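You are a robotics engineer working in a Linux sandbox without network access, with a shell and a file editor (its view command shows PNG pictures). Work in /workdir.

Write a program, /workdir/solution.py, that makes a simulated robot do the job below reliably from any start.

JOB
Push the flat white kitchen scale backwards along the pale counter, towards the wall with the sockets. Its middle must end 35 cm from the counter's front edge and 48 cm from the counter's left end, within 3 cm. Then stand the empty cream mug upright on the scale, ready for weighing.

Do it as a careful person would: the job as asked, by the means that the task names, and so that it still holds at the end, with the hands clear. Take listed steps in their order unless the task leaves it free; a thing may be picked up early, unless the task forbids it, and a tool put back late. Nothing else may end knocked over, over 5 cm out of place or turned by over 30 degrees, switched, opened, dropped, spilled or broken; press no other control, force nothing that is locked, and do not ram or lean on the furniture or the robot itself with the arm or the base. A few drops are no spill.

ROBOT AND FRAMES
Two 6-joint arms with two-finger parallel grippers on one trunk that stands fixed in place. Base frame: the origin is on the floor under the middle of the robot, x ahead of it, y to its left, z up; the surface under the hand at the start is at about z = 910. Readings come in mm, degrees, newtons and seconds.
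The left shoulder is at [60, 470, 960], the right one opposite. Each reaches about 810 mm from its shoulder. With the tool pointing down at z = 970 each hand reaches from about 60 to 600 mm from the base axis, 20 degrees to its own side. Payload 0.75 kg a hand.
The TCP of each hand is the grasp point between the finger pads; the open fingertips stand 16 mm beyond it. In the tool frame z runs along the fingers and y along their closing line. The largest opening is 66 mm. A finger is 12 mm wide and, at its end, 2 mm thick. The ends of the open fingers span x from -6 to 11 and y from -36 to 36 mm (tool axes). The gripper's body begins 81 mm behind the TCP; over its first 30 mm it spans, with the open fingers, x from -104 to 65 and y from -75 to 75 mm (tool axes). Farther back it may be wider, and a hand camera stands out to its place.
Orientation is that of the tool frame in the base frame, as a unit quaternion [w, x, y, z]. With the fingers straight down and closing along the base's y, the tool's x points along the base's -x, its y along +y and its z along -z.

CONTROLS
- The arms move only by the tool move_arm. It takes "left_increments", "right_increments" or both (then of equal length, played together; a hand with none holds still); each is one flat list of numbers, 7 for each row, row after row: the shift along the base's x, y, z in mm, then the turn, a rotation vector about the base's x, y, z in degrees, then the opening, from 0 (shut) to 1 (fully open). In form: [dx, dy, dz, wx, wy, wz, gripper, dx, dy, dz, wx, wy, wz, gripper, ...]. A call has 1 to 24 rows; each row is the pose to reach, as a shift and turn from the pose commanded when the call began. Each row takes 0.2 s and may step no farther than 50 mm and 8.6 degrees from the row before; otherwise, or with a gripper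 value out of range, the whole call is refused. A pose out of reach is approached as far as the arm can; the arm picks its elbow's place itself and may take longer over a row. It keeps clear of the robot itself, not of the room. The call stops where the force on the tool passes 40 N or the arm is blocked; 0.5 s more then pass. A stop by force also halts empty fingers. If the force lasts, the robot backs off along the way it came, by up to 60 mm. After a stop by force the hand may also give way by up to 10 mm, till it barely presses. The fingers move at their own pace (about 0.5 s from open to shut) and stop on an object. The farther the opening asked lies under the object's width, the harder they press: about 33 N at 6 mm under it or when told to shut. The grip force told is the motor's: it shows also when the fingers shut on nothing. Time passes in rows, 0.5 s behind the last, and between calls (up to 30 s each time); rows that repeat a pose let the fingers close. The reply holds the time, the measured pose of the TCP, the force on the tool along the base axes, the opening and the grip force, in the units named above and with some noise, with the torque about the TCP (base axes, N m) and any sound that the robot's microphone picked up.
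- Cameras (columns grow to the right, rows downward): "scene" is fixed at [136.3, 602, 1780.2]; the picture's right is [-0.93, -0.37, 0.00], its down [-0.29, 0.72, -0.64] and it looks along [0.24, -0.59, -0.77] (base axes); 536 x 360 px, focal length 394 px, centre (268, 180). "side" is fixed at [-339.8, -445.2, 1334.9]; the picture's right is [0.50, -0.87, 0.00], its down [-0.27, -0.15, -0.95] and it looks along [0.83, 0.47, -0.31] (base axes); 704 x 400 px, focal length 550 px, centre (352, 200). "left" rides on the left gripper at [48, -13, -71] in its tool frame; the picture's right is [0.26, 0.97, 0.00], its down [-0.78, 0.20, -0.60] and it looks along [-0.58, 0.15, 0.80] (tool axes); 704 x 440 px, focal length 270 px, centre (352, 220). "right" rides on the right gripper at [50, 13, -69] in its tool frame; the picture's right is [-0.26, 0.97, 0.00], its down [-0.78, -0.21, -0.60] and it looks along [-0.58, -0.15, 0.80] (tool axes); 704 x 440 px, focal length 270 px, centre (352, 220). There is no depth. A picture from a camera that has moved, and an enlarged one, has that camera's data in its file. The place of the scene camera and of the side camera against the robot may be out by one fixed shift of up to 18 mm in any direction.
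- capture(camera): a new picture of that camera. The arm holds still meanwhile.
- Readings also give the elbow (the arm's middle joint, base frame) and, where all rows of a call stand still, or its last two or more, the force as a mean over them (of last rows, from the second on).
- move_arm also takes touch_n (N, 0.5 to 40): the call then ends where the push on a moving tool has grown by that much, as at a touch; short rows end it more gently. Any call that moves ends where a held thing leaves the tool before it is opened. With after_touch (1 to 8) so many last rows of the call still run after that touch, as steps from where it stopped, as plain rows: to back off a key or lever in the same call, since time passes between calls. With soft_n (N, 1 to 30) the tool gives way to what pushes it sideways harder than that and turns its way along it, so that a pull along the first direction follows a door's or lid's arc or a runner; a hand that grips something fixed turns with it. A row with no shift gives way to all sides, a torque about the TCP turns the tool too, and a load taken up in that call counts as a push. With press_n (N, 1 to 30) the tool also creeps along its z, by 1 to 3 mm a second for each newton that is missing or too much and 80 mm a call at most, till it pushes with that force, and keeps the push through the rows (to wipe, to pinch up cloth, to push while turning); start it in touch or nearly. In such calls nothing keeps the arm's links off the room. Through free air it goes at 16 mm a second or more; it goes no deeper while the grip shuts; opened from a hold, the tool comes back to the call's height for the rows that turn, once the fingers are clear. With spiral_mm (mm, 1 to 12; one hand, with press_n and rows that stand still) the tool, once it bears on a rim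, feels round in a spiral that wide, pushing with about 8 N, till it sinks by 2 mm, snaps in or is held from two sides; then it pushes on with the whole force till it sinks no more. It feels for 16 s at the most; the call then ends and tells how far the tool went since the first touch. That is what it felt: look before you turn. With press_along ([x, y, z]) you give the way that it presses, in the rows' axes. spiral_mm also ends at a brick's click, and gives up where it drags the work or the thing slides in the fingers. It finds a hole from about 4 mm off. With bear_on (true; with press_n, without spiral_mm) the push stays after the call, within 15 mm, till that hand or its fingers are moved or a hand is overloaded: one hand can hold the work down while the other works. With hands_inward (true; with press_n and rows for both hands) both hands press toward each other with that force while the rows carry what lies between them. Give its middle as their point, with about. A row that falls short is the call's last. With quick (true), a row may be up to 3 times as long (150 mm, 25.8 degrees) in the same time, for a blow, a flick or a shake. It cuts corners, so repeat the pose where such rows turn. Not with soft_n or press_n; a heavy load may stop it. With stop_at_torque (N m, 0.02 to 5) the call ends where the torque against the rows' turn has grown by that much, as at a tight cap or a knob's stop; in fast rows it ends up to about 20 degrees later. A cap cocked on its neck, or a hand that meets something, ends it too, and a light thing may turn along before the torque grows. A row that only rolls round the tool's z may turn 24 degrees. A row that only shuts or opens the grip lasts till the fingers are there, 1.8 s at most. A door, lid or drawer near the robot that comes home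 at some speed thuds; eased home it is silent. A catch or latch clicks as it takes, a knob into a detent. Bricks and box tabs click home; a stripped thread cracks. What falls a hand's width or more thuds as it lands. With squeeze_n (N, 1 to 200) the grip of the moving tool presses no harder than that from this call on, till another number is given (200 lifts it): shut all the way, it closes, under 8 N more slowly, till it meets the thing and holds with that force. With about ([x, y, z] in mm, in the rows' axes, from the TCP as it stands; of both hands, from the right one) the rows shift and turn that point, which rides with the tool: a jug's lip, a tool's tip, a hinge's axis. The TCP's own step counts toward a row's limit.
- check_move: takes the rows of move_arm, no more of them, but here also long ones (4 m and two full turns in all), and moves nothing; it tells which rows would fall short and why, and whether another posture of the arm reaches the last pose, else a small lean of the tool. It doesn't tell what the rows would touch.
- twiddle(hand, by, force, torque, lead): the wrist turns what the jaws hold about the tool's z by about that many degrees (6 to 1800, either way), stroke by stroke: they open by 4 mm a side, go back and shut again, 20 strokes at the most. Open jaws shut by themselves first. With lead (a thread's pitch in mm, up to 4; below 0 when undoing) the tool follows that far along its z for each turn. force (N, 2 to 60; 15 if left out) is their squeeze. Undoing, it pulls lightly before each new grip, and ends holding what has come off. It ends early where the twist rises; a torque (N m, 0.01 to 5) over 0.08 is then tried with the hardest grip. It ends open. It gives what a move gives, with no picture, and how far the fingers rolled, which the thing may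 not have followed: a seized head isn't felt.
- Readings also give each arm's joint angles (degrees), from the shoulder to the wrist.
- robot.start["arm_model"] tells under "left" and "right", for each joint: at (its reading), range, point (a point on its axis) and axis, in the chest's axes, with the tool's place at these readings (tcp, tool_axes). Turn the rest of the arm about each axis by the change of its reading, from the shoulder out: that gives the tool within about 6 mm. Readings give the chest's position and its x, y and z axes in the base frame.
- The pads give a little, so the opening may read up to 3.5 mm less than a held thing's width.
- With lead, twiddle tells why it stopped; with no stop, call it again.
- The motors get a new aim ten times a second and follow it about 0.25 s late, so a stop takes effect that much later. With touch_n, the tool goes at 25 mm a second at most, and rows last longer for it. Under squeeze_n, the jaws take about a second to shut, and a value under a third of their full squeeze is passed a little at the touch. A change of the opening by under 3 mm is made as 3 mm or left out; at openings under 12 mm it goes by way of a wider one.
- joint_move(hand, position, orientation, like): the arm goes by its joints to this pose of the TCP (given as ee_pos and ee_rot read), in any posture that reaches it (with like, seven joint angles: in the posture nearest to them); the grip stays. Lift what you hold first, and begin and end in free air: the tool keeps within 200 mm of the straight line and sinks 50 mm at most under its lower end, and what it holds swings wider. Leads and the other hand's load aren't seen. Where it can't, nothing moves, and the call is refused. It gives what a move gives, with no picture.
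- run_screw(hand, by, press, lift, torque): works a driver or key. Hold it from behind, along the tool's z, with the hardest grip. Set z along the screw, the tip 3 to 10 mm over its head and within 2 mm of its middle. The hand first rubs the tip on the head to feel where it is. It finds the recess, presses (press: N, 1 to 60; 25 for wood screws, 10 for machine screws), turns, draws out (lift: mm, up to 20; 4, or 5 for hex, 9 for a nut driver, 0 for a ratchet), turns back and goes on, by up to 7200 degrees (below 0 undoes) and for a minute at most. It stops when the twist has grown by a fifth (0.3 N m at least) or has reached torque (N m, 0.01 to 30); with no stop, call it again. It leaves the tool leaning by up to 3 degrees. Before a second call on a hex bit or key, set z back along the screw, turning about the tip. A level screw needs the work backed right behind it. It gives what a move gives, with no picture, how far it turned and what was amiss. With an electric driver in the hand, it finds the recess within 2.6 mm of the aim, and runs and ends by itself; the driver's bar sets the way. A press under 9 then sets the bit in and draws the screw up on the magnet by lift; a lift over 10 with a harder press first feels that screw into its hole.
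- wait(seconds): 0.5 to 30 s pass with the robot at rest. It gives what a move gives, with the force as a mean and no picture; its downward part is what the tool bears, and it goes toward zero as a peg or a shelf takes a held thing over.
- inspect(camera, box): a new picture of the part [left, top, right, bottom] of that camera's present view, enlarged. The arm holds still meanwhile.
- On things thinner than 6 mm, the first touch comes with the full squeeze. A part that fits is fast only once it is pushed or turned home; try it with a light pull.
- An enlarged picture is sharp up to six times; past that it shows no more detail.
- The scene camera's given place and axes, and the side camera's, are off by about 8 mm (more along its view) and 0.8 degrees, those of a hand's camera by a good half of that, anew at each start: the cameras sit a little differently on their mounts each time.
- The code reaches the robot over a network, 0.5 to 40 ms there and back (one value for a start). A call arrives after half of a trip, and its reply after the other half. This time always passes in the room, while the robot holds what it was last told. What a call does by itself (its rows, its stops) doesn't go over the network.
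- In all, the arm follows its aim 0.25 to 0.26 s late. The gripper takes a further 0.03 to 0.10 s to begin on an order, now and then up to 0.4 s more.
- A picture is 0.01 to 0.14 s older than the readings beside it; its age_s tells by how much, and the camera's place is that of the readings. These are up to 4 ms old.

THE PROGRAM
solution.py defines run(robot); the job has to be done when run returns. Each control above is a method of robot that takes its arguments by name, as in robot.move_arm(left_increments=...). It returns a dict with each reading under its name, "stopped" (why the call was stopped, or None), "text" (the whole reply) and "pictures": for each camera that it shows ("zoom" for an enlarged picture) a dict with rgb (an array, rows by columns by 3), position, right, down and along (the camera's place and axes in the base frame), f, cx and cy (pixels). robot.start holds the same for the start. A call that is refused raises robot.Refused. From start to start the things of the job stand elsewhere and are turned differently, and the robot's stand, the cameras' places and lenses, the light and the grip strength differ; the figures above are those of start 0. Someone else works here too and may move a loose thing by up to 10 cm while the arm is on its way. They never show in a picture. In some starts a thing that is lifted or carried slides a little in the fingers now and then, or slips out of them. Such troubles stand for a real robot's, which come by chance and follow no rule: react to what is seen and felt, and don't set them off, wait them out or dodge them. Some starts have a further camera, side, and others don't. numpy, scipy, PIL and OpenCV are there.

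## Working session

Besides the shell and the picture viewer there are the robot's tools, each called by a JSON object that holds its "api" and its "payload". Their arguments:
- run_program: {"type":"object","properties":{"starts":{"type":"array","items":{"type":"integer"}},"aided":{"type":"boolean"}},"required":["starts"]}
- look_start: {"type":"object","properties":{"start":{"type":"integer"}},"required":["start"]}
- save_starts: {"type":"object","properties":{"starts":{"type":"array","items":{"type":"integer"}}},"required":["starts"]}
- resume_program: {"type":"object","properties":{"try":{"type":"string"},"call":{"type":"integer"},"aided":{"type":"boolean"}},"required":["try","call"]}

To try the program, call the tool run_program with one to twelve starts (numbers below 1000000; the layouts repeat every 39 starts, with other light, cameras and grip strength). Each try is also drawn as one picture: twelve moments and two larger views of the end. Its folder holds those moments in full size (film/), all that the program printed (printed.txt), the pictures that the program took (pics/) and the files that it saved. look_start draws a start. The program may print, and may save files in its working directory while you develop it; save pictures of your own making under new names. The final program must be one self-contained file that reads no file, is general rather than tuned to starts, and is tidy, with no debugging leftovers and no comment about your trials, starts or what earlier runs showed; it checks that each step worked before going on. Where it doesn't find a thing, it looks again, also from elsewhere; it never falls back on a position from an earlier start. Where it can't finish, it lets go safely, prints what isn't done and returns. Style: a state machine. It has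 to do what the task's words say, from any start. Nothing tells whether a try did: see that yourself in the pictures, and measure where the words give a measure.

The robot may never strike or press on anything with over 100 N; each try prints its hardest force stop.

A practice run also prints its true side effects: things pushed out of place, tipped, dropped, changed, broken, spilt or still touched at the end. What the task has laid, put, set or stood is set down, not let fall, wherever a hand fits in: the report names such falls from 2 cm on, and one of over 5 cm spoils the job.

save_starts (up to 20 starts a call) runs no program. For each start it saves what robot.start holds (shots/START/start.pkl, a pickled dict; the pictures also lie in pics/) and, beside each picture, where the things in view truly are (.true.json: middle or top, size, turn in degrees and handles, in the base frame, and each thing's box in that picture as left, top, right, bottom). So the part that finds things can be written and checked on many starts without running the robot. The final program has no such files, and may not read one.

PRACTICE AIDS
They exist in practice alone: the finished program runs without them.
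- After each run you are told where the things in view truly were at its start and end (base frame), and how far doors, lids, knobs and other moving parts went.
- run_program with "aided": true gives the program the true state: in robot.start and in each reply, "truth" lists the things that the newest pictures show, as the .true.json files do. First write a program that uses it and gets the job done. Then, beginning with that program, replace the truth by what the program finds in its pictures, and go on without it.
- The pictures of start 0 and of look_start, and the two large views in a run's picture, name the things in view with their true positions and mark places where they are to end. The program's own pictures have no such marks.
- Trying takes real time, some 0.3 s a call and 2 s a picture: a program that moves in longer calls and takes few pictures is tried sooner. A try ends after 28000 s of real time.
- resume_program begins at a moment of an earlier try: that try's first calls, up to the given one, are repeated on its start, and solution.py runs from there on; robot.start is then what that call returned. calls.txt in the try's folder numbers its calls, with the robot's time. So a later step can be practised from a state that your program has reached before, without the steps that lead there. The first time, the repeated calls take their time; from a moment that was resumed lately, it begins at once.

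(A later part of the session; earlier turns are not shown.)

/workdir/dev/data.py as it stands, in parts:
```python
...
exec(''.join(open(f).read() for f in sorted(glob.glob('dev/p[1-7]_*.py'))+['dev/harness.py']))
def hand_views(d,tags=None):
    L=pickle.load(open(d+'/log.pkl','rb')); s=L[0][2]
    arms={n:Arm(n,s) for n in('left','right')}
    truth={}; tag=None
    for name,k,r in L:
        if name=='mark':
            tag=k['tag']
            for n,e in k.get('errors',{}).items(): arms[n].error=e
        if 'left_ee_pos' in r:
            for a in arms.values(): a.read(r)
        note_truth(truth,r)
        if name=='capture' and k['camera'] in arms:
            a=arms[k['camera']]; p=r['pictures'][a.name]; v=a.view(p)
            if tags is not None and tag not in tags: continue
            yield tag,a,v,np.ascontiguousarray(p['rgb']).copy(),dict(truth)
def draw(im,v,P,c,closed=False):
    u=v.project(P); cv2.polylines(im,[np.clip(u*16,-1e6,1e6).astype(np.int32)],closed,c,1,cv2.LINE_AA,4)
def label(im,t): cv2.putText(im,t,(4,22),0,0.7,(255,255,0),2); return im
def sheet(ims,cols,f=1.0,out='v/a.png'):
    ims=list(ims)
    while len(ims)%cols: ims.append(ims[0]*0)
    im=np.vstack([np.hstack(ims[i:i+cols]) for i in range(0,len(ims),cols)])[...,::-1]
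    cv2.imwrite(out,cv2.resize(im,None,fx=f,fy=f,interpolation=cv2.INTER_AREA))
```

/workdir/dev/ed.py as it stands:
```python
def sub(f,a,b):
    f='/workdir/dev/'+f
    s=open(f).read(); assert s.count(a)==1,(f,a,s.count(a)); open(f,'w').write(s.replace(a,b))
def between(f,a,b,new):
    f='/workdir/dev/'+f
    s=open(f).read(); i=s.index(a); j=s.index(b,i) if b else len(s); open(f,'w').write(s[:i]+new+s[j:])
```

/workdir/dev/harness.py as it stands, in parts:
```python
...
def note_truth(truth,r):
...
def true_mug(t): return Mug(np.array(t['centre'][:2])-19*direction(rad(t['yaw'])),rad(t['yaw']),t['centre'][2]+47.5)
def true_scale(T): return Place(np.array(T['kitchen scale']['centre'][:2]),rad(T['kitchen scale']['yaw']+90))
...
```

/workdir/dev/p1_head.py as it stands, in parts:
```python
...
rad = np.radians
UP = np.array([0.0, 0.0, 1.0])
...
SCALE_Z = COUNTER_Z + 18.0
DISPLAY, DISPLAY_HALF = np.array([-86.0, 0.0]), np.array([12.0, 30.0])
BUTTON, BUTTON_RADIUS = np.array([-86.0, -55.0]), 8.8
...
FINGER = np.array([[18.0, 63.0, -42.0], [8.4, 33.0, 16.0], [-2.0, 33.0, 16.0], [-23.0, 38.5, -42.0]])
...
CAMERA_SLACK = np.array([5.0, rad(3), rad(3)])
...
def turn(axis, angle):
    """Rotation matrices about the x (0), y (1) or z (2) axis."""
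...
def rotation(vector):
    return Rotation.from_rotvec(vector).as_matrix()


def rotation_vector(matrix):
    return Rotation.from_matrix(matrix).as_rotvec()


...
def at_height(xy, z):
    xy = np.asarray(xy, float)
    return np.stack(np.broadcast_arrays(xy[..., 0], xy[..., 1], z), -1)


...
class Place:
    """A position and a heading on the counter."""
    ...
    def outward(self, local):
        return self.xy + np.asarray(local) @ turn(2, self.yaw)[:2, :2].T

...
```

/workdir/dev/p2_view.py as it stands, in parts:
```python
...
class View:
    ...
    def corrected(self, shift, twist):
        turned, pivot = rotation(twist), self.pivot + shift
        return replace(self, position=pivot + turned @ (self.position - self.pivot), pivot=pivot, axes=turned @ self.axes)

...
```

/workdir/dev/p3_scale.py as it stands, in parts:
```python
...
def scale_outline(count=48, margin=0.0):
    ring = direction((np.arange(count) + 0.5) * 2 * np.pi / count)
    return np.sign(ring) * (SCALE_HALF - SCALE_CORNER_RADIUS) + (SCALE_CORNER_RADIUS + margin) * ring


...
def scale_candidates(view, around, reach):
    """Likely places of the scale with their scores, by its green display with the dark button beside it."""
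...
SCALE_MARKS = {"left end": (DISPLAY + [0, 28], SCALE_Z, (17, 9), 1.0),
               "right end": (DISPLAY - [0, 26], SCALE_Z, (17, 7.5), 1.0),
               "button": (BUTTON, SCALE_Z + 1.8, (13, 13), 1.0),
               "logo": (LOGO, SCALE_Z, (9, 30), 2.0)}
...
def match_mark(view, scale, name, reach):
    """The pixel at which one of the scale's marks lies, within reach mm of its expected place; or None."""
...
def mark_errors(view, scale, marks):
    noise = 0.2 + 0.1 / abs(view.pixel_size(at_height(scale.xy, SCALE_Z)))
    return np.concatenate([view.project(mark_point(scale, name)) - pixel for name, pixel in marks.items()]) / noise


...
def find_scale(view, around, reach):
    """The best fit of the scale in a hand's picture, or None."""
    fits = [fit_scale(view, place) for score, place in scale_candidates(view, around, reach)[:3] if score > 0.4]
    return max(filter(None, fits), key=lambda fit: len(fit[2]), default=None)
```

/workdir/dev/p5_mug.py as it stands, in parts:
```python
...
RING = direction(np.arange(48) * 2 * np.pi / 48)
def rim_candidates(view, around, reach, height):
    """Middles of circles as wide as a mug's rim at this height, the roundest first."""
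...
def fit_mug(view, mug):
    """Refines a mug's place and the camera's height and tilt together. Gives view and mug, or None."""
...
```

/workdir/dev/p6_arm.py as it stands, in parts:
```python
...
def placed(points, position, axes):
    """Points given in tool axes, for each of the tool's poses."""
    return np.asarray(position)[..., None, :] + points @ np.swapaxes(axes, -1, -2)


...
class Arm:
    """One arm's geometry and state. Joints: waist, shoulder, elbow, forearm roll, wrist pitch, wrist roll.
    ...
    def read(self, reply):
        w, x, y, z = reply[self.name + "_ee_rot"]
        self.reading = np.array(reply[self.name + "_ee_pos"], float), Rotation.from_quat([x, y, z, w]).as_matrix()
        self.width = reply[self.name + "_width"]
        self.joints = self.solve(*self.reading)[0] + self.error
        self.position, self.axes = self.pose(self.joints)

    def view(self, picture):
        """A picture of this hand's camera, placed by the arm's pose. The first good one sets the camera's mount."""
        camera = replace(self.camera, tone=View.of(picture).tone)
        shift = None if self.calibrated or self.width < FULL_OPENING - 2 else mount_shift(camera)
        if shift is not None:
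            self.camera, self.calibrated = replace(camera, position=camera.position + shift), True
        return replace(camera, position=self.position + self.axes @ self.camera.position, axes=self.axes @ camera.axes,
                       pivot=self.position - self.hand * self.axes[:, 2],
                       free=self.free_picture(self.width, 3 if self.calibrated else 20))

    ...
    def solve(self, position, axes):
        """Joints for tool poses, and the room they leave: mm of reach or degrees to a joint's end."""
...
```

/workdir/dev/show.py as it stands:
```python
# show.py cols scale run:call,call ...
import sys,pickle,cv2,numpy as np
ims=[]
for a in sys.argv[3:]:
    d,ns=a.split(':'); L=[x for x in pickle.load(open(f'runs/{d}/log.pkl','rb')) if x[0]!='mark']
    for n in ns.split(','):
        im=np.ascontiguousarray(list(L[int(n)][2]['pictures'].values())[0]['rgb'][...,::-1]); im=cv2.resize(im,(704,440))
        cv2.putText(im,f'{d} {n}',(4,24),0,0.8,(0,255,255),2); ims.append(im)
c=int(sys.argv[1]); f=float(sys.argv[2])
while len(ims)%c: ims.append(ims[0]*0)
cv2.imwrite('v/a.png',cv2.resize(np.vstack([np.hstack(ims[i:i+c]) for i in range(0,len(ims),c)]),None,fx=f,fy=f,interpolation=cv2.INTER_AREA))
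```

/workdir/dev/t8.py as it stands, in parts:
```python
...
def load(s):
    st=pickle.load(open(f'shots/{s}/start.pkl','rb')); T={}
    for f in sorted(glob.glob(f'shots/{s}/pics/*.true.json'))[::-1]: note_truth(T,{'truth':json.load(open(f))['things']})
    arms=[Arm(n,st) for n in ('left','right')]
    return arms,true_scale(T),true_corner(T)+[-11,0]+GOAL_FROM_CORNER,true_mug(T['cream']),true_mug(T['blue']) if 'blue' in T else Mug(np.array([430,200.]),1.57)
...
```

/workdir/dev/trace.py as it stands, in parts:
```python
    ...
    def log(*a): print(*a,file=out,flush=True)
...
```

```bash
cd /workdir; sed -n '/#11 22s PUSH/,/#32 51s/p;/#135 227s PUSH/,/#175 270s/p' runs/009_start2/trace.txt | sed 's/ TM.*//' | cut -c1-170; python3 dev/show.py 4 0.55 009_start2:17,19,21,24,26,28,30,51
```

```text
#11 22s PUSH right hold-45 tilt0 shift[151.9 -90.8] |TS[416. -60.]0 d[-13.1  -2.2]0.3
  #15 pic right |TS[416. -60.]0 d[-13.1  -2.2]0.3
    trust r dP[ 0.1 -6.9 -3.5] dA[-2.  -0.1  1.2] q[ 0.  -0.1  0.7 -0.7  1.2 -1.3] tcp[ 0.1 -6.9 -3.5] calTrue
  #17 pic right |TS[416. -60.]0 d[-1.4 -5.5]0.3
    trust r dP[-3.5 -4.2 -3.8] dA[-1.2  1.   0. ] q[ 0.  -0.2  1.6 -0.3  1.9 -1.2] tcp[ -4.  -10.9  -7. ] calTrue
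#20 38s SHOVE |TS[416. -60.]0 d[-7.6 -7.4]0.3
  #21 pic right |TS[416. -60.]0 d[-7.6 -7.4]0.3
  #22 mv r at[311.6   0.6 936.1] err[0.2 0.2 1.6] F[ 5.  10.7  5.4] w66.0 
  #23 mv r at[356.4 -25.8 940.5] err[0.1 0.8 6. ] F[-15.8 -22.3  -5.1] w66.0 
  #24 pic right |TS[445. -72.]-1 d[ -0.5 -17. ]1.3
  #25 mv r at[392.4 -48.1 939.8] err[-0.2  0.1  5.3] F[-16.4 -20.1  -5.1] w66.0 
  #26 pic right |TS[445. -72.]-1 d[ 35.8 -38.7]1.3
  #27 mv r at[429.9 -70.3 939.6] err[ 0.9 -0.4  5.1] F[-20.2 -20.2  -6. ] w66.0 
  #28 pic right |TS[445. -72.]-1 d[ 73.2 -61.1]1.3
  #29 mv r at[466.1 -92.7 939.5] err[ 0.6 -0.9  5. ] F[-23.  -20.2  -6.4] w66.0 
  #30 pic right |TS[445. -72.]-1 d[109.8 -82.9]1.3
  #31 mv r at[449.8 -82.6 939.4] err[ 2.3 -1.6 -1.1] F[22.3 22.   3.6] w65.9 
  #32 mv r at[434.2 -73.1 979.2] err[-0.4  0.2 -0.3] F[-6.8 -8.2 -8.6] w66.0 
#32 51s SURVEY |TS[445. -72.]-1 d[109.8 -82.9]1.3
#135 227s PUSH right hold0 tilt12 shift[86.  -7.5] |TS[ 540. -116.]-1 d[12.8 -9.5]-1.0
  #139 pic right |TS[ 540. -116.]-1 d[12.8 -9.5]-1.0
  #141 pic right |TS[ 540. -116.]-1 d[12.8 -9.5]-1.0
  #143 pic right |TS[ 540. -116.]-1 d[12.8 -9.5]-1.0
    trust r dP[6.2 1.3 7. ] dA[ 0.7 -1.8 -1.4] q[-0.   0.2 -0.1 -1.4  1.7 -0.6] tcp[ 0.1 -7.1 -1.4] calTrue
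  #145 pic right |TS[ 540. -116.]-1 d[  1.2 -11.8]-1.0
    trust r dP[-1.7  0.1  1.4] dA[ 0.   0.5 -0. ] q[-0.   0.2 -0.4 -1.   2.3 -0.8] tcp[-1.2 -7.1  0.2] calTrue
#147 246s SHOVE |TS[ 540. -116.]-1 d[-0.2 -6. ]-1.0
  #148 pic right |TS[ 540. -116.]-1 d[-0.2 -6. ]-1.0
    trust r dP[ 0.2  3.3 -0.2] dA[ 1.  -0.1  0. ] q[-0.   0.2 -0.4 -0.4  1.5 -0.8] tcp[-1.  -3.7 -0.1] calTrue
  #149 mv r at[ 415.3 -112.1  935. ] err[ 0.8 -0.   0.3] F[ -8.6 -10.5  -0.8] w66.0 
  #150 mv r at[ 462.  -111.2  933.8] err[-6.7  5.7 -1. ] F[-19.7 -13.8  -1.1] w66.0 
  #151 pic right |TS[ 581. -114.]0 d[-4.2 -6.2]-2.0
  #152 mv r at[ 481.6 -113.   933.5] err[-5.6  5.5 -1.2] F[-21.6 -15.3  -3.4] w66.0 
  #153 pic right |TS[ 601. -115.]0 d[-4.6 -7. ]-2.0
  #154 mv r at[ 506.  -115.3  934.3] err[-6.9  5.4 -0.4] F[-23.3 -14.3  -3. ] w66.0 
  #155 pic right |TS[ 626. -116.]0 d[-5.2 -8.1]-2.0
  #156 mv r at[ 507.  -115.7  934.3] err[-5.9  5.  -0.4] F[-23.9 -16.4  -2.4] w66.0 
  #157 pic right |TS[ 627. -117.]0 d[-5.2 -7.2]-2.0
  #158 mv r at[ 507.  -115.7  934.3] err[-5.9  5.  -0.4] F[-24.7 -15.6  -2.1] w66.0 
  #159 pic right |TS[ 627. -117.]0 d[-5.2 -7.2]-2.0
  #160 mv r at[ 507.  -115.7  934.3] err[-5.9  5.  -0.4] F[-24.6 -16.2  -3.1] w66.0 
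  #161 pic right |TS[ 627. -117.]0 d[-5.2 -7.2]-2.0
  #162 mv r at[ 507.  -115.7  934.3] err[-5.9  5.  -0.4] F[-24.3 -16.5  -2.4] w66.0 
  #163 pic right |TS[ 627. -117.]0 d[-5.2 -7.2]-2.0
  #164 mv r at[ 507.  -115.7  934.3] err[-5.9  5.  -0.4] F[-24.1 -15.7  -2.9] w66.0 
  #165 pic right |TS[ 627. -117.]0 d[-5.2 -7.2]-2.0
  #166 mv r at[ 507.  -115.7  934.3] err[-5.9  5.  -0.4] F[-24.9 -16.1  -2. ] w66.0 
  #167 pic right |TS[ 627. -117.]0 d[-5.2 -7.2]-2.0
  #168 mv r at[ 507.  -115.7  934.3] err[-5.9  5.  -0.4] F[-23.1 -15.9  -2.3] w66.0 
  #169 pic right |TS[ 627. -117.]0 d[-5.2 -7.2]-2.0
  #170 mv r at[ 507.  -115.7  934.3] err[-5.9  5.  -0.4] F[-23.8 -15.6  -2.3] w66.0 
  #171 pic right |TS[ 627. -117.]0 d[-5.2 -7.2]-2.0
  #172 mv r at[ 507.  -115.7  934.3] err[-5.9  5.  -0.4] F[-23.6 -16.   -2.7] w66.0 
  #173 pic right |TS[ 627. -117.]0 d[-5.2 -7.2]-2.0
  #174 mv r at[ 484.4 -119.4  931.7] err[-0.3 -1.2 -9.1] F[20.4 17.5  1.7] w66.0 
  #175 mv r at[ 470.  -116.3  981.7] err[0.3 0.6 1.9] F[ 2.5  1.5 -6.1] w66.0 
#175 270s SURVEY |TS[ 627. -117.]0 d[-5.2 -7.2]-2.0Traceback (most recent call last):
  File "/workdir/dev/show.py", line 7, in <module>
    im=np.ascontiguousarray(list(L[int(n)][2]['pictures'].values())[0]['rgb'][...,::-1]); im=cv2.resize(im,(704,440))
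                            ~~~~~~~~~~~~~~~~~~~~~~~~~~~~~~~~~~~~~~~^^^
IndexError: list index out of range
```

View /workdir/v/a.png

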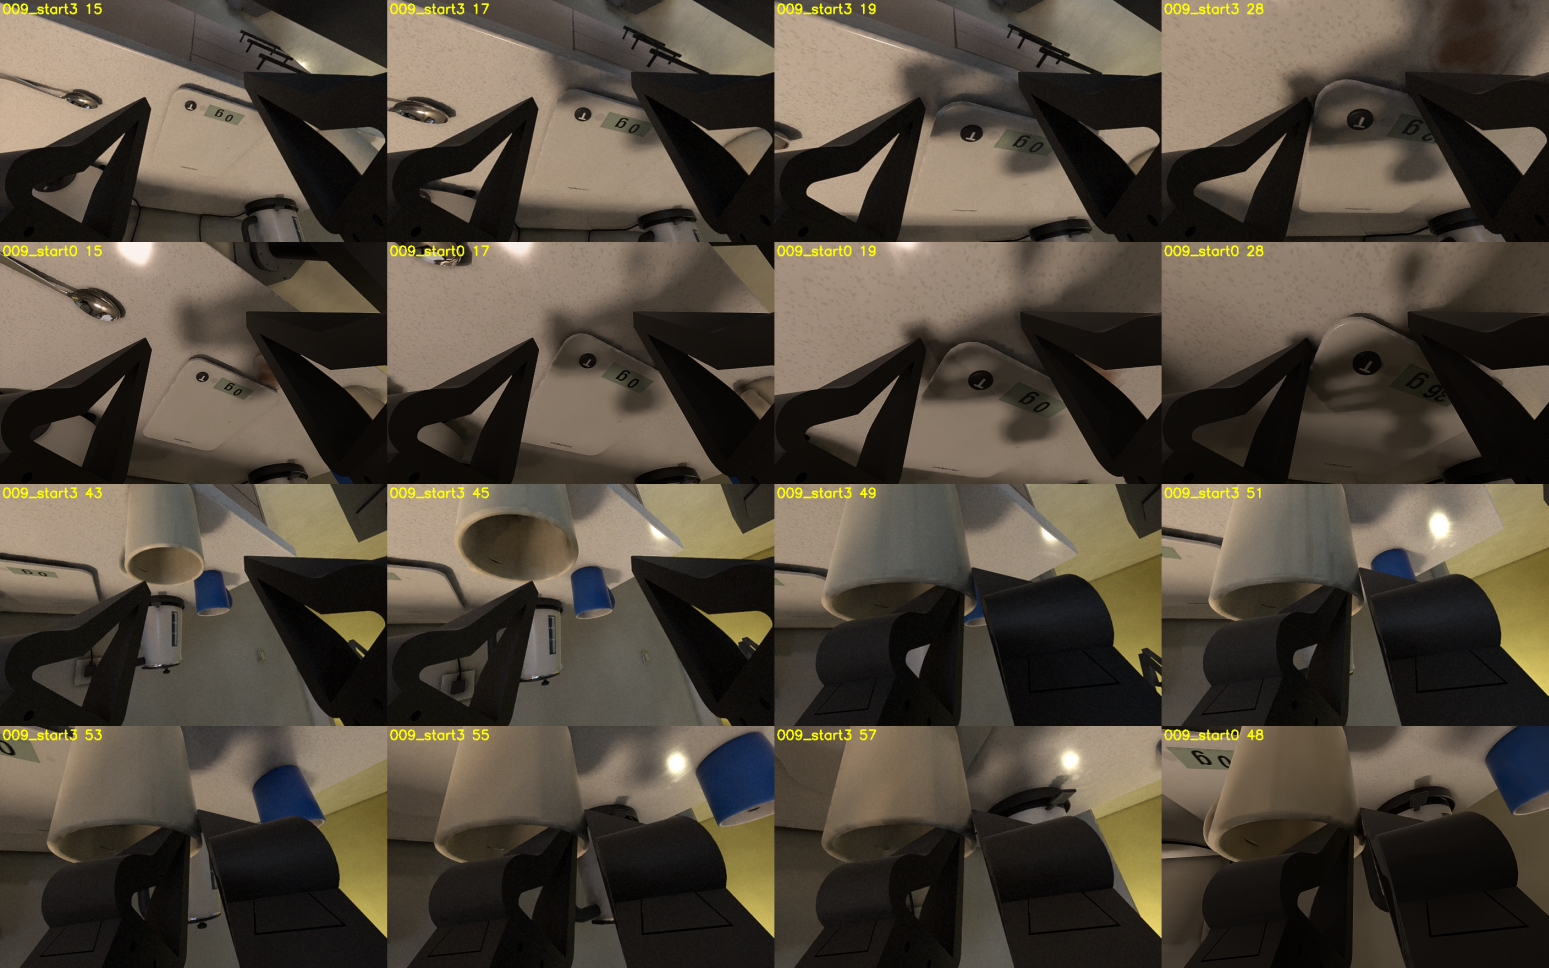

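```bash
cd /workdir; python3 - <<'EOF'
import sys; sys.path.insert(0,'dev')
from ed import *
between('data.py','def hand_views','def draw','''def hand_views(d,tags=None,errors=True):
    L=pickle.load(open(d+'/log.pkl','rb')); s=L[0][2]
    arms={n:Arm(n,s) for n in('left','right')}
    truth={}; tag=None; n=-1
    for name,k,r in L:
        if name=='mark':
            tag=k['tag']
            for x,e in k.get('errors',{}).items(): arms[x].error=e*errors
        else: n+=1
        if 'left_ee_pos' in r:
            for a in arms.values(): a.read(r)
        note_truth(truth,r)
        if name=='capture' and k['camera'] in arms:
            a=arms[k['camera']]; p=r['pictures'][a.name]; v=a.view(p); a.n=n
            if tags is not None and tag not in tags: continue
            yield tag,a,v,np.ascontiguousarray(p['rgb']).copy(),dict(truth)
''')
sub('p6_arm.py','pivot=self.position - self.hand * self.axes[:, 2],\n                       free=','pivot=self.position, free=')
EOF
cat > dev/t13.py <<'EOF'
exec(open('dev/data.py').read())
ims=[]
for d in sys.argv[1:]:
    for tag,a,v,im,T in hand_views(d,['push','shove'],False):
        if a.n>60: break
        S0=true_scale(T)
        def unpack(p): return v.corrected(p[3]*UP,[p[4],p[5],0.]),Place(p[:2],p[2])
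        c=[x for x in scale_candidates(v,S0.xy,(150,150))[:1] if x[0]>.3]
        S=c[0][1] if c else S0
        p=np.array([*S.xy,S.yaw,0,0,0.]); marks={}
        for reaches in ((12,12,12,0),(3,3,3,40),(2,2,2,3)):
            marks={n:match_mark(*unpack(p),n,r) for n,r in zip(SCALE_MARKS,reaches) if r}; marks={n:x for n,x in marks.items() if x is not None}
            if len(marks)<2: break
            fit=least_squares(lambda p: np.concatenate([mark_errors(*unpack(p),marks),p[3:]/CAMERA_SLACK]),p,x_scale=[1,1,.01,1,.01,.01]); p=fit.x
        if len(marks)<2: print(d[5:],a.n,'fail',list(marks),c and c[0][0]); continue
        v2,S=unpack(p); A=v2.axes@a.camera.axes.T; P=v2.position-A@a.camera.position
        tips=placed(np.array([[3,33,16],[3,-33,16.]]),P,A)[:,2]
        print(d[5:],a.n,a.name[0],''.join(m[:2] for m in marks),f'cost{fit.cost:.1f} dz{p[3]:.1f}',np.degrees(p[4:]),'tips',tips,'S',S.xy-S0.xy,round(np.degrees(S.yaw-S0.yaw),1),'cam',a.camera.position)
        draw(im,v2,at_height(S.outward(scale_outline(200)),SCALE_Z),(255,0,0),True)
        draw(im,v2,at_height(S.outward(DISPLAY+DISPLAY_HALF*[[1,1],[1,-1],[-1,-1],[-1,1]]),SCALE_Z),(0,255,0),True)
        draw(im,v2,at_height(S.outward(BUTTON+BUTTON_RADIUS*RING),SCALE_Z+1.8),(0,255,0),True)
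        for s in (1,-1): draw(im,v,placed(FINGER*[1,s,1],a.position,a.axes),(0,255,255))
        if a.n in (17,19,21,22,24): ims.append(label((255*(im/255.)**.6).astype(np.uint8),f'{d[5:]} {a.n}'))
sheet(ims[:12],3,.75)
EOF
python3 dev/t13.py runs/009_start3 runs/009_start2 runs/009_start0
```

```text
009_start3 15 r leribulo cost3.0 dz3.1 [-3.4 -3.3] tips [1017.1 1022.1] S [-3.2 -1.9] 0.7 cam [ 44.9  11.2 -75.2]
009_start3 17 r ribulo cost2.1 dz0.9 [-5.1 -3.2] tips [961.2 963.1] S [-1.8 -3.1] 0.1 cam [ 44.9  11.2 -75.2]
009_start3 19 fail ['button'] 0.5987474
009_start3 22 fail ['button'] 0.41895103
009_start3 24 fail ['button'] 0.40179062
009_start3 26 fail ['button'] 0.4112085
009_start3 28 fail ['button'] 0.37090367
009_start3 30 fail ['left end'] 0.35172713
009_start3 32 fail [] 0.3774519
009_start3 34 fail [] 0.39960754
009_start2 15 r leribulo cost3.3 dz-3.5 [-2.  -0.1] tips [985.6 982.2] S [-3.4 -2.5] -0.9 cam [ 50.4  12.  -71.9]
009_start2 17 r leribu cost3.1 dz-3.7 [-2.3  1.1] tips [968.  968.3] S [-4.3 -0.6] -1.1 cam [ 50.4  12.  -71.9]
009_start2 21 r leri cost0.0 dz0.3 [-0.4 -0. ] tips [933.3 929.6] S [-2.4 -1.5] -1.5 cam [ 50.4  12.  -71.9]
009_start2 24 fail [] 0.4254285
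009_start2 26 fail ['left end'] 0.41254738
009_start2 28 r ribu cost0.7 dz2.9 [-2.5  1.6] tips [934.5 933.2] S [-6.6 -0.3] 1.3 cam [ 50.4  12.  -71.9]
009_start2 30 fail ['right end'] 0.43652046
009_start2 44 r leribulo cost3.4 dz-5.1 [-2.2 -0.2] tips [1010.8  995.4] S [-4.1 -2.9] -1.2 cam [ 50.4  12.  -71.9]
009_start2 46 r leribu cost3.4 dz-3.7 [-2.2  1.2] tips [966.6 966.5] S [-4.3 -0.3] -1.3 cam [ 50.4  12.  -71.9]
009_start2 49 r leri cost0.0 dz0.2 [-0.3 -0. ] tips [934.1 930.3] S [-2.6 -1.8] -2.1 cam [ 50.4  12.  -71.9]
009_start2 52 fail [] 0.38689813
009_start2 54 fail ['left end'] 0.48069325
009_start2 56 r ribu cost0.6 dz2.8 [-2.5  1.6] tips [938.6 936.3] S [-7.2  0.2] 1.8 cam [ 50.4  12.  -71.9]
009_start2 58 fail ['right end'] 0.43491566
009_start0 15 r ribulo cost1.2 dz1.9 [-4.   0.5] tips [994.9 996.2] S [-3.3  5.8] 2.5 cam [ 43.7   9.8 -74.6]
009_start0 17 r lebulo cost2.6 dz8.0 [-4.4  1.7] tips [969.5 968.6] S [0.3 6.9] 1.9 cam [ 43.7   9.8 -74.6]
009_start0 19 r ribu cost0.1 dz-1.9 [-1.1  0.1] tips [913.2 912.5] S [-14.3  19. ] 11.6 cam [ 43.7   9.8 -74.6]
009_start0 22 r ribu cost0.0 dz-0.5 [-0.3  0. ] tips [912.2 910.4] S [0.5 1.4] -1.4 cam [ 43.7   9.8 -74.6]
009_start0 24 r ribu cost0.0 dz1.0 [ 0.5 -0. ] tips [913.9 911.5] S [3.4 0.5] -2.7 cam [ 43.7   9.8 -74.6]
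009_start0 26 r ribu cost0.0 dz0.4 [ 0.2 -0. ] tips [913.2 911.1] S [0.9 2.9] -0.7 cam [ 43.7   9.8 -74.6]
009_start0 28 r ribulo cost2.6 dz7.0 [-4.8  1.6] tips [918.5 919.4] S [2.6 8.4] 1.6 cam [ 43.7   9.8 -74.6]
```

View /workdir/v/a.png

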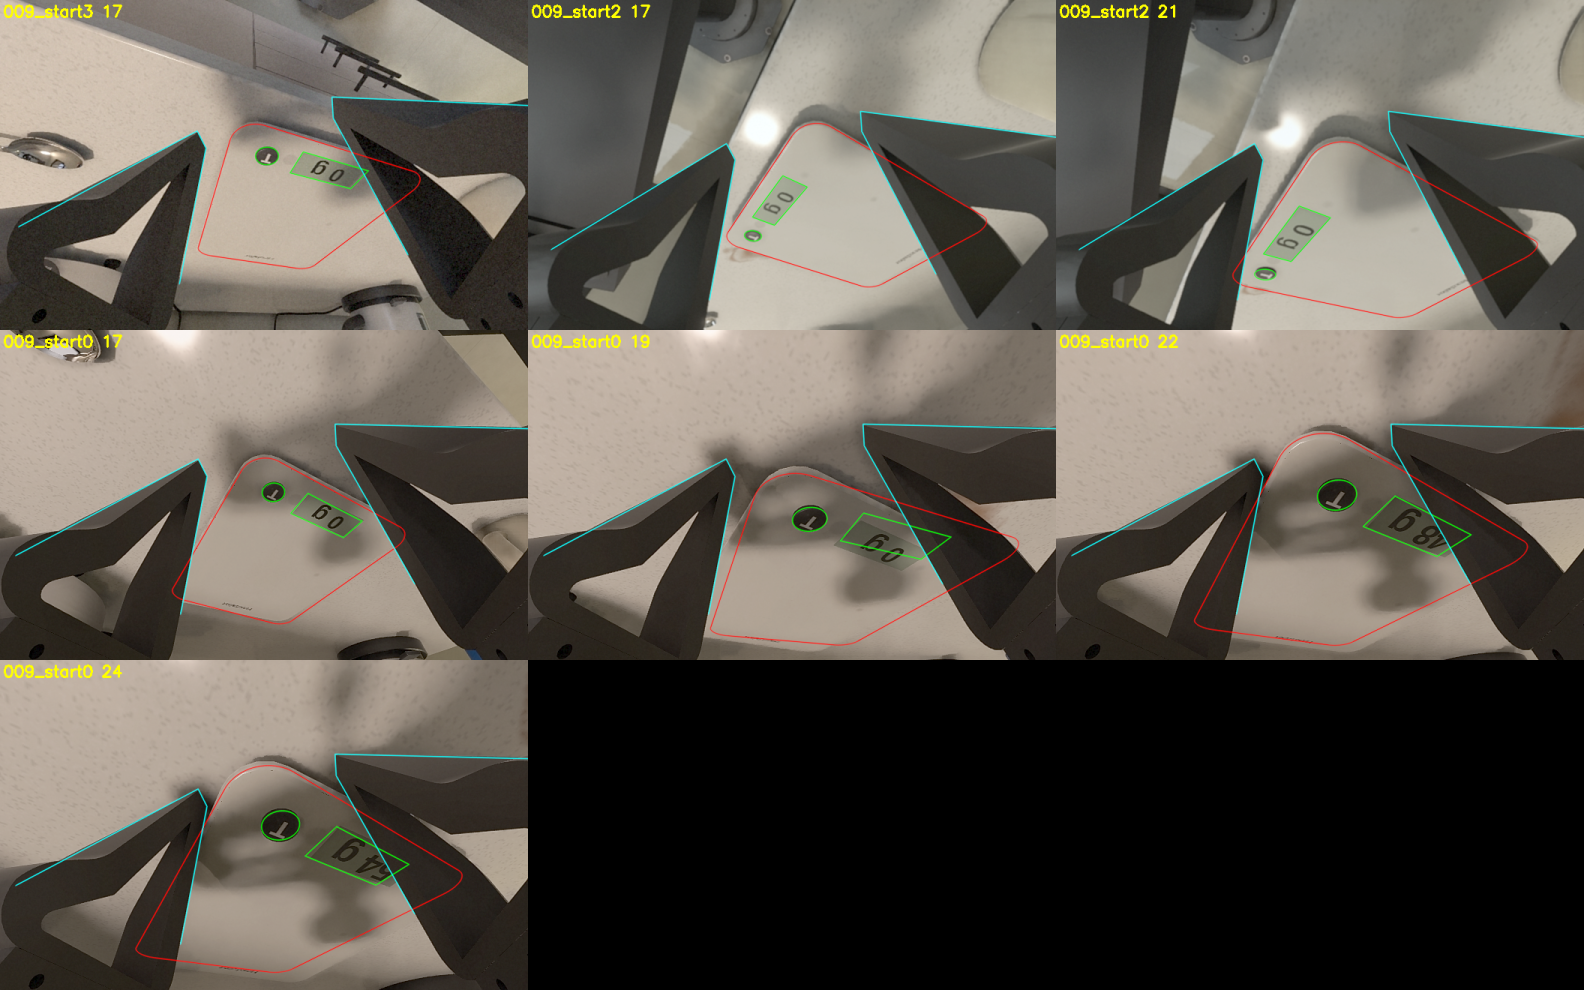

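```bash
cd /workdir; cat > dev/t14.py <<'EOF'
exec(open('dev/data.py').read())
def moves(d,name):
    L=[x for x in pickle.load(open(d+'/log.pkl','rb')) if x[0]!='mark']; a=Arm(name,L[0][2]); aim=a.reading; q0=a.solve(*aim)[0]; c0=q0
    for n,(f,k,r) in enumerate(L):
        if f!='move_arm' or name+'_increments' not in k: continue
        R=np.reshape(k[name+'_increments'],(-1,7)); a.read(r)
        P=[(aim[0]+x[:3],rotation(rad(x[3:6]))@aim[1]) for x in R]; C=np.array([c0]+[a.solve(*p)[0] for p in P]); q=a.solve(*a.reading)[0]
        aim=a.reading if r['stopped'] else P[-1]
        yield n,np.degrees(C),np.degrees(q0),np.degrees(q),r,a
        q0=q; c0=a.solve(*aim)[0]
if __name__=='__main__':
  for d in sys.argv[2:]:
    for n,C,q0,q,r,a in moves(d,sys.argv[1]):
        if n>int(66): break
        print(n,'q',np.round(q[:3]),'dq',(q-q0)[[0,1,2,4]],'off',np.array2string((C[-1]-q),precision=2),'w',round(a.width),'STOP' if r['stopped'] else '')
EOF
python3 dev/t14.py right runs/009_start2 | head -36;  python3 dev/t14.py right runs/009_start3 | head -40
```

```text
3 q [ -5. -33. 106.] dq [-64.7 -45.5  40.7  -6.1] off [ 1.57 -0.79  0.7  -1.44 -1.11  1.41] w 66 
13 q [72. 36. 37.] dq [ 76.5  69.1 -69.    5.4] off [-0.16  0.57 -0.89  0.84 -0.01  0.12] w 66 
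14 q [70. 32. 54.] dq [ -1.6  -4.   16.9 -13.5] off [-0.67 -1.39 -0.58  1.21 -0.07 -0.73] w 66 
16 q [64. 40. 43.] dq [ -5.9   7.9 -11.1   5.6] off [-0.51  1.08 -1.88  0.79  0.7  -0.04] w 66 
18 q [63. 40. 53.] dq [-0.9 -0.4 10.  -9.6] off [-0.53 -1.34 -0.89  0.73  0.16 -0.57] w 66 
19 q [63. 40. 53.] dq [ 0.1 -0.3 -0.3  0.2] off [-0.6  -1.78 -0.49  0.99 -0.19 -0.41] w 66 
20 q [63. 39. 53.] dq [-0.  -0.9  0.9 -0.8] off [-0.62 -1.36 -1.02  1.25  0.29  0.01] w 66 
22 q [62. 39. 54.] dq [-1.3  0.1  0.5 -0.5] off [-0.62  0.56 -1.09  1.02  0.42 -0.65] w 66 
23 q [56. 39. 53.] dq [-5.8 -0.1 -0.7  0.7] off [-0.43  0.86 -1.38  0.58  0.31 -0.68] w 66 
25 q [52. 39. 52.] dq [-4.3  0.8 -1.3  0.5] off [-0.6   1.06 -1.89  0.87  0.64 -0.64] w 66 
27 q [47. 41. 48.] dq [-4.7  1.9 -3.5  1.3] off [-0.38  1.15 -2.1   0.59  0.96 -0.42] w 66 
29 q [43. 45. 43.] dq [-4.4  3.1 -5.6  2.5] off [-0.34  1.36 -2.52  0.5   1.2  -0.31] w 66 
31 q [45. 44. 44.] dq [ 2.  -0.9  1.6 -0.1] off [-0.07 -1.29 -1.03  0.8   0.91 -0.14] w 66 
32 q [47. 43. 38.] dq [ 1.9 -0.4 -6.9  7.3] off [-0.05 -0.71 -2.03  0.62  0.97  0.04] w 66 
33 q [47. 39. 28.] dq [-0.  -4.  -9.7 13.3] off [-0.06 -1.41 -1.    0.63  0.54  0.06] w 66 
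34 q [ -5. -33. 104.] dq [-51.7 -72.4  75.9 -13.7] off [ 1.68 -0.92  1.49 -1.5  -1.25  1.71] w 66 
42 q [78. 39. 31.] dq [ 83.5  72.2 -73.    4.2] off [-0.46  0.16 -0.41  1.22 -0.32  0.24] w 66 
43 q [75. 40. 38.] dq [-3.   0.6  7.5 -8.9] off [-0.68  0.39 -0.02  1.35 -0.7  -0.65] w 66 
45 q [61. 43. 38.] dq [-14.6   3.2   0.1   5.3] off [-0.59  1.39 -2.5   1.19  1.18 -0.4 ] w 66 
47 q [60. 42. 48.] dq [-1.  -0.4  9.6 -9.1] off [-0.47 -1.71 -0.48  0.73 -0.04 -0.44] w 66 
48 q [60. 41. 49.] dq [-0.  -1.5  1.1 -0.8] off [-0.15 -1.65 -0.5   0.79 -0.1  -0.46] w 66 
50 q [59. 41. 50.] dq [-1.  -0.1  1.2 -1.2] off [-0.47 -1.19 -0.92  1.07  0.21 -0.58] w 66 
51 q [54. 41. 49.] dq [-4.9 -0.  -1.4  0.8] off [-0.43  0.87 -1.64  0.77  0.45 -0.58] w 66 
53 q [50. 42. 47.] dq [-3.7  0.8 -1.5  0.5] off [-0.38  1.16 -2.11  0.65  0.78 -0.54] w 66 
55 q [47. 43. 45.] dq [-3.7  1.5 -2.6  0.8] off [-0.31  1.54 -2.9   0.6   1.48 -0.33] w 66 
57 q [43. 46. 39.] dq [-3.4  3.  -5.6  2.6] off [-0.35  1.3  -2.49  0.56  1.24 -0.19] w 66 
59 q [45. 45. 42.] dq [ 2.  -1.3  2.8 -0.5] off [-0.04 -0.88 -2.18  0.64  1.32  0.02] w 66 
60 q [47. 45. 33.] dq [ 1.9  0.2 -9.6  8.4] off [-0.14  1.56 -2.94  0.91  1.43 -0.04] w 66 
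61 q [49. 40. 28.] dq [ 2.4 -5.4 -4.1 10.4] off [-0.07 -2.65  0.78  0.94 -0.63  0.34] w 66 
62 q [ -5. -34. 105.] dq [-54.2 -74.   76.6 -13.9] off [ 1.39 -0.8   1.58 -1.31 -1.22  1.35] w 66 
3 q [ -4. -33. 107.] dq [-24.2 -33.2  25.   -2.7] off [ 0.33 -0.44  0.72 -0.42 -0.48  0.28] w 66 
13 q [ 52. -21. 111.] dq [ 55.8  12.7   4.5 -11.3] off [-0.24  0.9  -0.38  0.1  -0.6  -0.42] w 66 
14 q [ 51. -21. 116.] dq [-1.   0.   5.2 -5.7] off [-0.22  0.12  0.55  0.14 -0.75 -0.06] w 66 
16 q [ 42. -15. 122.] dq [ -8.8   5.9   5.7 -13.4] off [-0.31  1.15  0.07  0.32 -0.6  -0.48] w 66 
18 q [ 40.  -9. 125.] dq [-2.6  5.3  3.1 -8.6] off [ 0.02  1.21 -0.07 -0.43 -0.7   0.42] w 66 
20 q [ 39.  -7. 123.] dq [-0.7  2.4 -1.7 -1. ] off [ 0.1   1.24 -1.03 -0.43 -0.49  0.13] w 66 
21 q [ 38.  -2. 118.] dq [-1.6  5.1 -5.5  0.9] off [-1.49  4.19 -4.99 -0.01  0.49 -0.7 ] w 66 STOP
23 q [ 37.   1. 114.] dq [-0.7  3.2 -4.   0.9] off [-1.91  4.53 -5.54 -0.14  0.51 -0.31] w 66 STOP
25 q [ 35.   7. 106.] dq [-1.9  5.8 -7.5  1.3] off [-0.76  1.14 -1.21 -0.25  0.01  0.41] w 66 
27 q [33. 14. 97.] dq [-1.6  6.5 -9.1  2.6] off [-0.75  0.89 -0.85 -0.21 -0.13  0.34] w 66 
29 q [32. 20. 87.] dq [-1.4  6.6 -9.9  3.3] off [-0.75  1.13 -1.19 -0.32 -0.04  0.76] w 66 
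31 q [31. 28. 76.] dq [ -1.1   7.4 -11.8   4.4] off [-0.81  1.11 -1.11 -0.41 -0.02  0.86] w 66 
33 q [30. 36. 61.] dq [ -1.1   8.8 -15.    6. ] off [-0.78  1.38 -1.58 -0.38  0.38  0.88] w 66 
35 q [30. 32. 69.] dq [-0.  -4.7  8.7 -3.6] off [-0.16 -1.36 -0.58 -0.24  0.55  0.33] w 66 
36 q [30. 27. 68.] dq [ 0.2 -4.9 -1.2  5.9] off [-0.01 -1.67 -1.17  0.04  0.77  0.04] w 66 
37 q [42. 24. 56.] dq [ 11.7  -3.1 -11.9  14.5] off [ 0.12 -0.02 -0.59  0.05  0.63 -0.09] w 66 
38 q [ -3. -34. 107.] dq [-44.5 -57.5  50.3   2.6] off [-0.51 -0.66  1.    0.05 -0.13 -0.34] w 66 
42 q [75. 10. 85.] dq [ 77.4  44.3 -21.2 -41.2] off [-0.02  0.09 -0.65  0.26 -0.13 -0.08] w 66 
44 q [71. 18. 77.] dq [-3.6  7.4 -8.7 -1.8] off [-0.37  0.26 -1.05  0.77  0.26 -0.46] w 66 
46 q [70. 21. 80.] dq [-0.5  3.1  3.3 -5.7] off [-0.22  0.38 -0.35 -0.07  0.52  0.12] w 66 
47 q [70. 21. 80.] dq [-0.  -0.   0.2 -0.1] off [-0.21  0.41 -0.52  0.64  0.65 -0.62] w 7 
48 q [71. 21. 74.] dq [ 0.2  0.  -6.5  7.5] off [-0.03 -2.3  -1.08  0.44  0.58 -0.46] w 7 
50 q [62. 21. 72.] dq [-8.4 -0.4 -1.3 -1.6] off [-0.29 -0.26 -1.01  0.18 -0.03 -0.6 ] w 7 
52 q [52. 25. 66.] dq [-10.2   4.4  -6.3   0.7] off [-0.3  -0.07 -1.32  0.2   0.67 -0.64] w 7 
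54 q [43. 32. 55.] dq [ -9.5   7.1 -11.4   4.7] off [-0.17 -0.06 -1.63 -0.02  0.8  -0.23] w 7 
56 q [34. 46. 31.] dq [ -8.1  13.5 -23.4  10.7] off [-0.17  0.   -1.73 -0.01  0.61 -0.49] w 7 
58 q [34. 46. 31.] dq [-0.1  0.3 -0.4 -0.5] off [-0.1  -0.26 -1.41 -0.4   0.47  0.05] w 7 
59 q [34. 46. 33.] dq [ 0.1 -0.1  2.5 -0.9] off [ 0.12 -2.54 -1.12 -0.28  0.48  0.16] w 7 
60 q [34. 45. 34.] dq [-0.  -0.5  1.1 -0.9] off [ 0.14 -2.45 -0.77 -0.24  0.28  0.07] w 7 
61 q [34. 45. 36.] dq [ 0.  -0.6  1.2 -1. ] off [ 0.09 -2.17 -0.62 -0.15  0.24 -0.03] w 7 
62 q [34. 44. 37.] dq [-0.  -0.5  1.  -0.9] off [ 0.06 -1.96 -0.39 -0.34  0.12  0.36] w 7 
63 q [34. 43. 38.] dq [ 0.  -0.7  1.5 -1.5] off [ 0.11 -1.46 -0.74 -0.2   0.62  0.12] w 6 
64 q [35. 43. 39.] dq [ 0.1 -0.2  0.5 -0.4] off [ 0.05  0.27 -0.15 -0.23  0.13  0.03] w 6 
65 q [35. 43. 39.] dq [ 0.  -0.1  0.3 -0.3] off [ 0.05 -0.15 -0.8  -0.35  0.79 -0.05] w 7 
66 q [35. 43. 40.] dq [-0.   0.1  0.4 -0.1] off [ 0.07 -0.21 -1.19 -0.46  0.92  0.54] w 66 
```

```bash
cd /workdir; cat > dev/t10.py <<'EOF'
exec(open('dev/data.py').read())
for d in sys.argv[1:]:
  rows=[]
  for tag,a,v,im,T in hand_views(d,['search','survey','push','pick_up'],False):
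        S0=true_scale(T); M0=true_mug(T['cream'])
        if tag=='pick_up':
            c=rim_candidates(v,M0.xy,(40,40),M0.rim); f=c and fit_mug(v,replace(M0,xy=c[0][1]))
            if not f: continue
            v2,S=f; S0=M0
        else:
            f=find_scale(v,S0.xy,(150,150))
            if not f or (len(f[2])<4 and tag!='push'): continue
            v2,S,m=f
        R=turn(2,S0.yaw-S.yaw); pos=at_height(S0.xy,0)+R@(v2.position-at_height(S.xy,0)); W=R@v2.axes@v.axes.T
        tcp=pos+W@(a.position-v.position)
        w=np.degrees(rotation_vector(W))
        rows.append((a.name[0],a.n,f'{tag[:4]} q{np.round(np.degrees(a.joints))} world{w} tool{w@a.axes} tcp{tcp-a.position}'))
  print(d); last=None
  for r in sorted(rows):
    if r[2][:4]=='surv' and last=='surv' and r[1]%3: continue
    print(*r); last=r[2][:4]
EOF
python3 dev/t10.py runs/009*
```

```text
runs/009_start0
l 6 sear q[-44.  30.  73. -77.  58. -17.] world[-0.2 -1.9 -1.2] tool[-0.5  0.4  2.2] tcp[-1.9  2.2 -5.1]
l 11 surv q[ -34.   -3.   64.  -35.   80. -131.] world[ 1.4 -1.7 -1.1] tool[ 0.2 -1.1  2.2] tcp[-1.   3.9 -1.5]
l 69 surv q[ -23.    2.   55.  -42.   85. -136.] world[ 0.5 -1.  -0.5] tool[ 0.2 -0.2  1.2] tcp[-4.6 12.3  0.4]
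r 15 push q[ 21. -15. 115.   2.  78. -25.] world[-1.5  0.9 -2.6] tool[0.5 1.7 2.7] tcp[ 0.  -0.9 -2.4]
r 17 push q[ 22.  -4. 111.   4.  71. -26.] world[-4.3  1.8 -1.9] tool[1.8 4.3 2. ] tcp[-3.1 -2.9  8. ]
r 37 pick q[ 74.  29.  54. -30.  90.  65.] world[-0.7  1.6 -0. ] tool[ 0.4  1.6 -0.4] tcp[ 4.8 -6.1 -3. ]
r 39 pick q[ 71.  23.  69. -31.  72.  65.] world[-0.8  0.6  0. ] tool[ 0.6  0.7 -0.4] tcp[ 4.3 -3.6 -4.9]
runs/009_start2
l 5 sear q[-14.   3.  73. -51.  81. -84.] world[ 0.2  1.6 -1.9] tool[-2.3  0.9 -0.2] tcp[1.7 5.3 2.8]
l 9 surv q[ -17.    0.   42.  -28.  101. -139.] world[ 1.4  2.7 -1.8] tool[-2.9 -2.   0.2] tcp[ 8.1  5.4 -0.3]
l 102 surv q[ -20.  -21.   99.  -48.   72. -100.] world[ 0.   1.2 -1.9] tool[-2.2  0.5  0.1] tcp[-3.7  4.  -4.4]
l 106 push q[-60.  23.  70.  15.  53. -26.] world[0.2 1.7 0.6] tool[ 0.4  1.4 -1.1] tcp[ 7.  11.3 -9.5]
l 113 surv q[ -12.   -3.   71.  -48.   84. -125.] world[ 0.3  1.5 -2.5] tool[-2.8 -0.7  0.3] tcp[ 0.9  6.2 -0.4]
l 117 push q[-61.  23.  70.  15.  53. -27.] world[0.4 1.5 0.8] tool[ 0.   1.4 -1.1] tcp[ 6.8 11.4 -9. ]
l 135 surv q[ -44.   12.   33.  -13.   93. -145.] world[1.6 0.1 0.5] tool[ 0.2 -1.6  0. ] tcp[-16.7   6.1 -12.2]
l 181 pick q[ -46.   14.   62.    4.   93. -109.] world[ 1.   1.9 -0. ] tool[-2.1 -0.1 -0. ] tcp[  1.5   9.3 -10.3]
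l 205 surv q[ -42.   10.   36.  -21.   92. -145.] world[ 2.   1.6 -1.3] tool[-2.1 -2.   0.3] tcp[-0.2  8.3 -4.2]
r 15 push q[ 70.  32.  54.   2.  89. 105.] world[-2.  -0.1  0.9] tool[ 1.6 -1.2 -1. ] tcp[ 2.  -0.5 -3.5]
r 17 push q[ 64.  40.  43.   1.  94. 110.] world[-2.3  1.1  1.1] tool[ 2.4 -0.9 -1. ] tcp[ 2.8 -1.6 -3.7]
r 44 push q[ 75.  40.  38. -11.  91. 118.] world[-2.2 -0.2  1.2] tool[ 1.4 -1.3 -1.7] tcp[ 1.1 -1.3 -5.1]
r 46 push q[ 61.  43.  38.   1.  96. 108.] world[-2.2  1.2  1.3] tool[ 2.4 -0.8 -1.2] tcp[ 2.4 -2.3 -3.7]
r 72 push q[ 68.  39.  42.  -0.  86. 112.] world[-2.  -0.1  1.2] tool[ 1.5 -1.2 -1.4] tcp[ 0.9 -0.8 -4.5]
r 74 push q[ 60.  43.  35.   1.  98. 108.] world[-1.9  1.1  1.3] tool[ 2.1 -0.6 -1.3] tcp[ 2.  -1.1 -2.9]
r 143 push q[50. 24. 49. -9. 96. 53.] world[-2.1  0.2  0.9] tool[ 1.9  0.1 -1.4] tcp[-1.2  1.7 -0.9]
r 145 push q[51. 19. 80. -8. 72. 56.] world[-2.3  0.5  0.5] tool[ 2.2  0.4 -1. ] tcp[-1.  -1.1  0.2]
r 208 pick q[61. 32. 50. -9. 66. 12.] world[-2.6  1.7  0. ] tool[ 0.3  3.1 -0.3] tcp[ 2.8  0.4 -4.6]
r 210 pick q[ 63.  36.  48. -10.  58.  17.] world[-2.   1.3 -0. ] tool[ 0.3  2.3 -0.2] tcp[ 4.  -0.6 -6.4]
runs/009_start3
l 7 sear q[-43.  14.  67. -57.  66. -64.] world[-2.5  3.2  2.4] tool[ 3.   1.2 -3.5] tcp[7.6 4.3 9.5]
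l 9 surv q[ -44.   -2.   51.   -9.   88. -156.] world[-3.8  0.8  0.3] tool[-1.1  3.1 -2.1] tcp[-6.3 -0.2  4.1]
r 15 push q[ 51. -21. 116.  -1.  79.  17.] world[-3.4 -3.2 -0.7] tool[ 4.7 -0.8  0.3] tcp[2.3 3.9 3.1]
r 43 pick q[ 75.  10.  85. -20.  54.  34.] world[-0.5 -2.7  0. ] tool[ 1.9 -1.4 -1.3] tcp[-2.   9.8  0.6]
r 45 pick q[ 71.  18.  77. -13.  52.  27.] world[-0.5 -2.6  0. ] tool[ 1.8 -1.3 -1.4] tcp[-2.5  8.3 -1.1]
```

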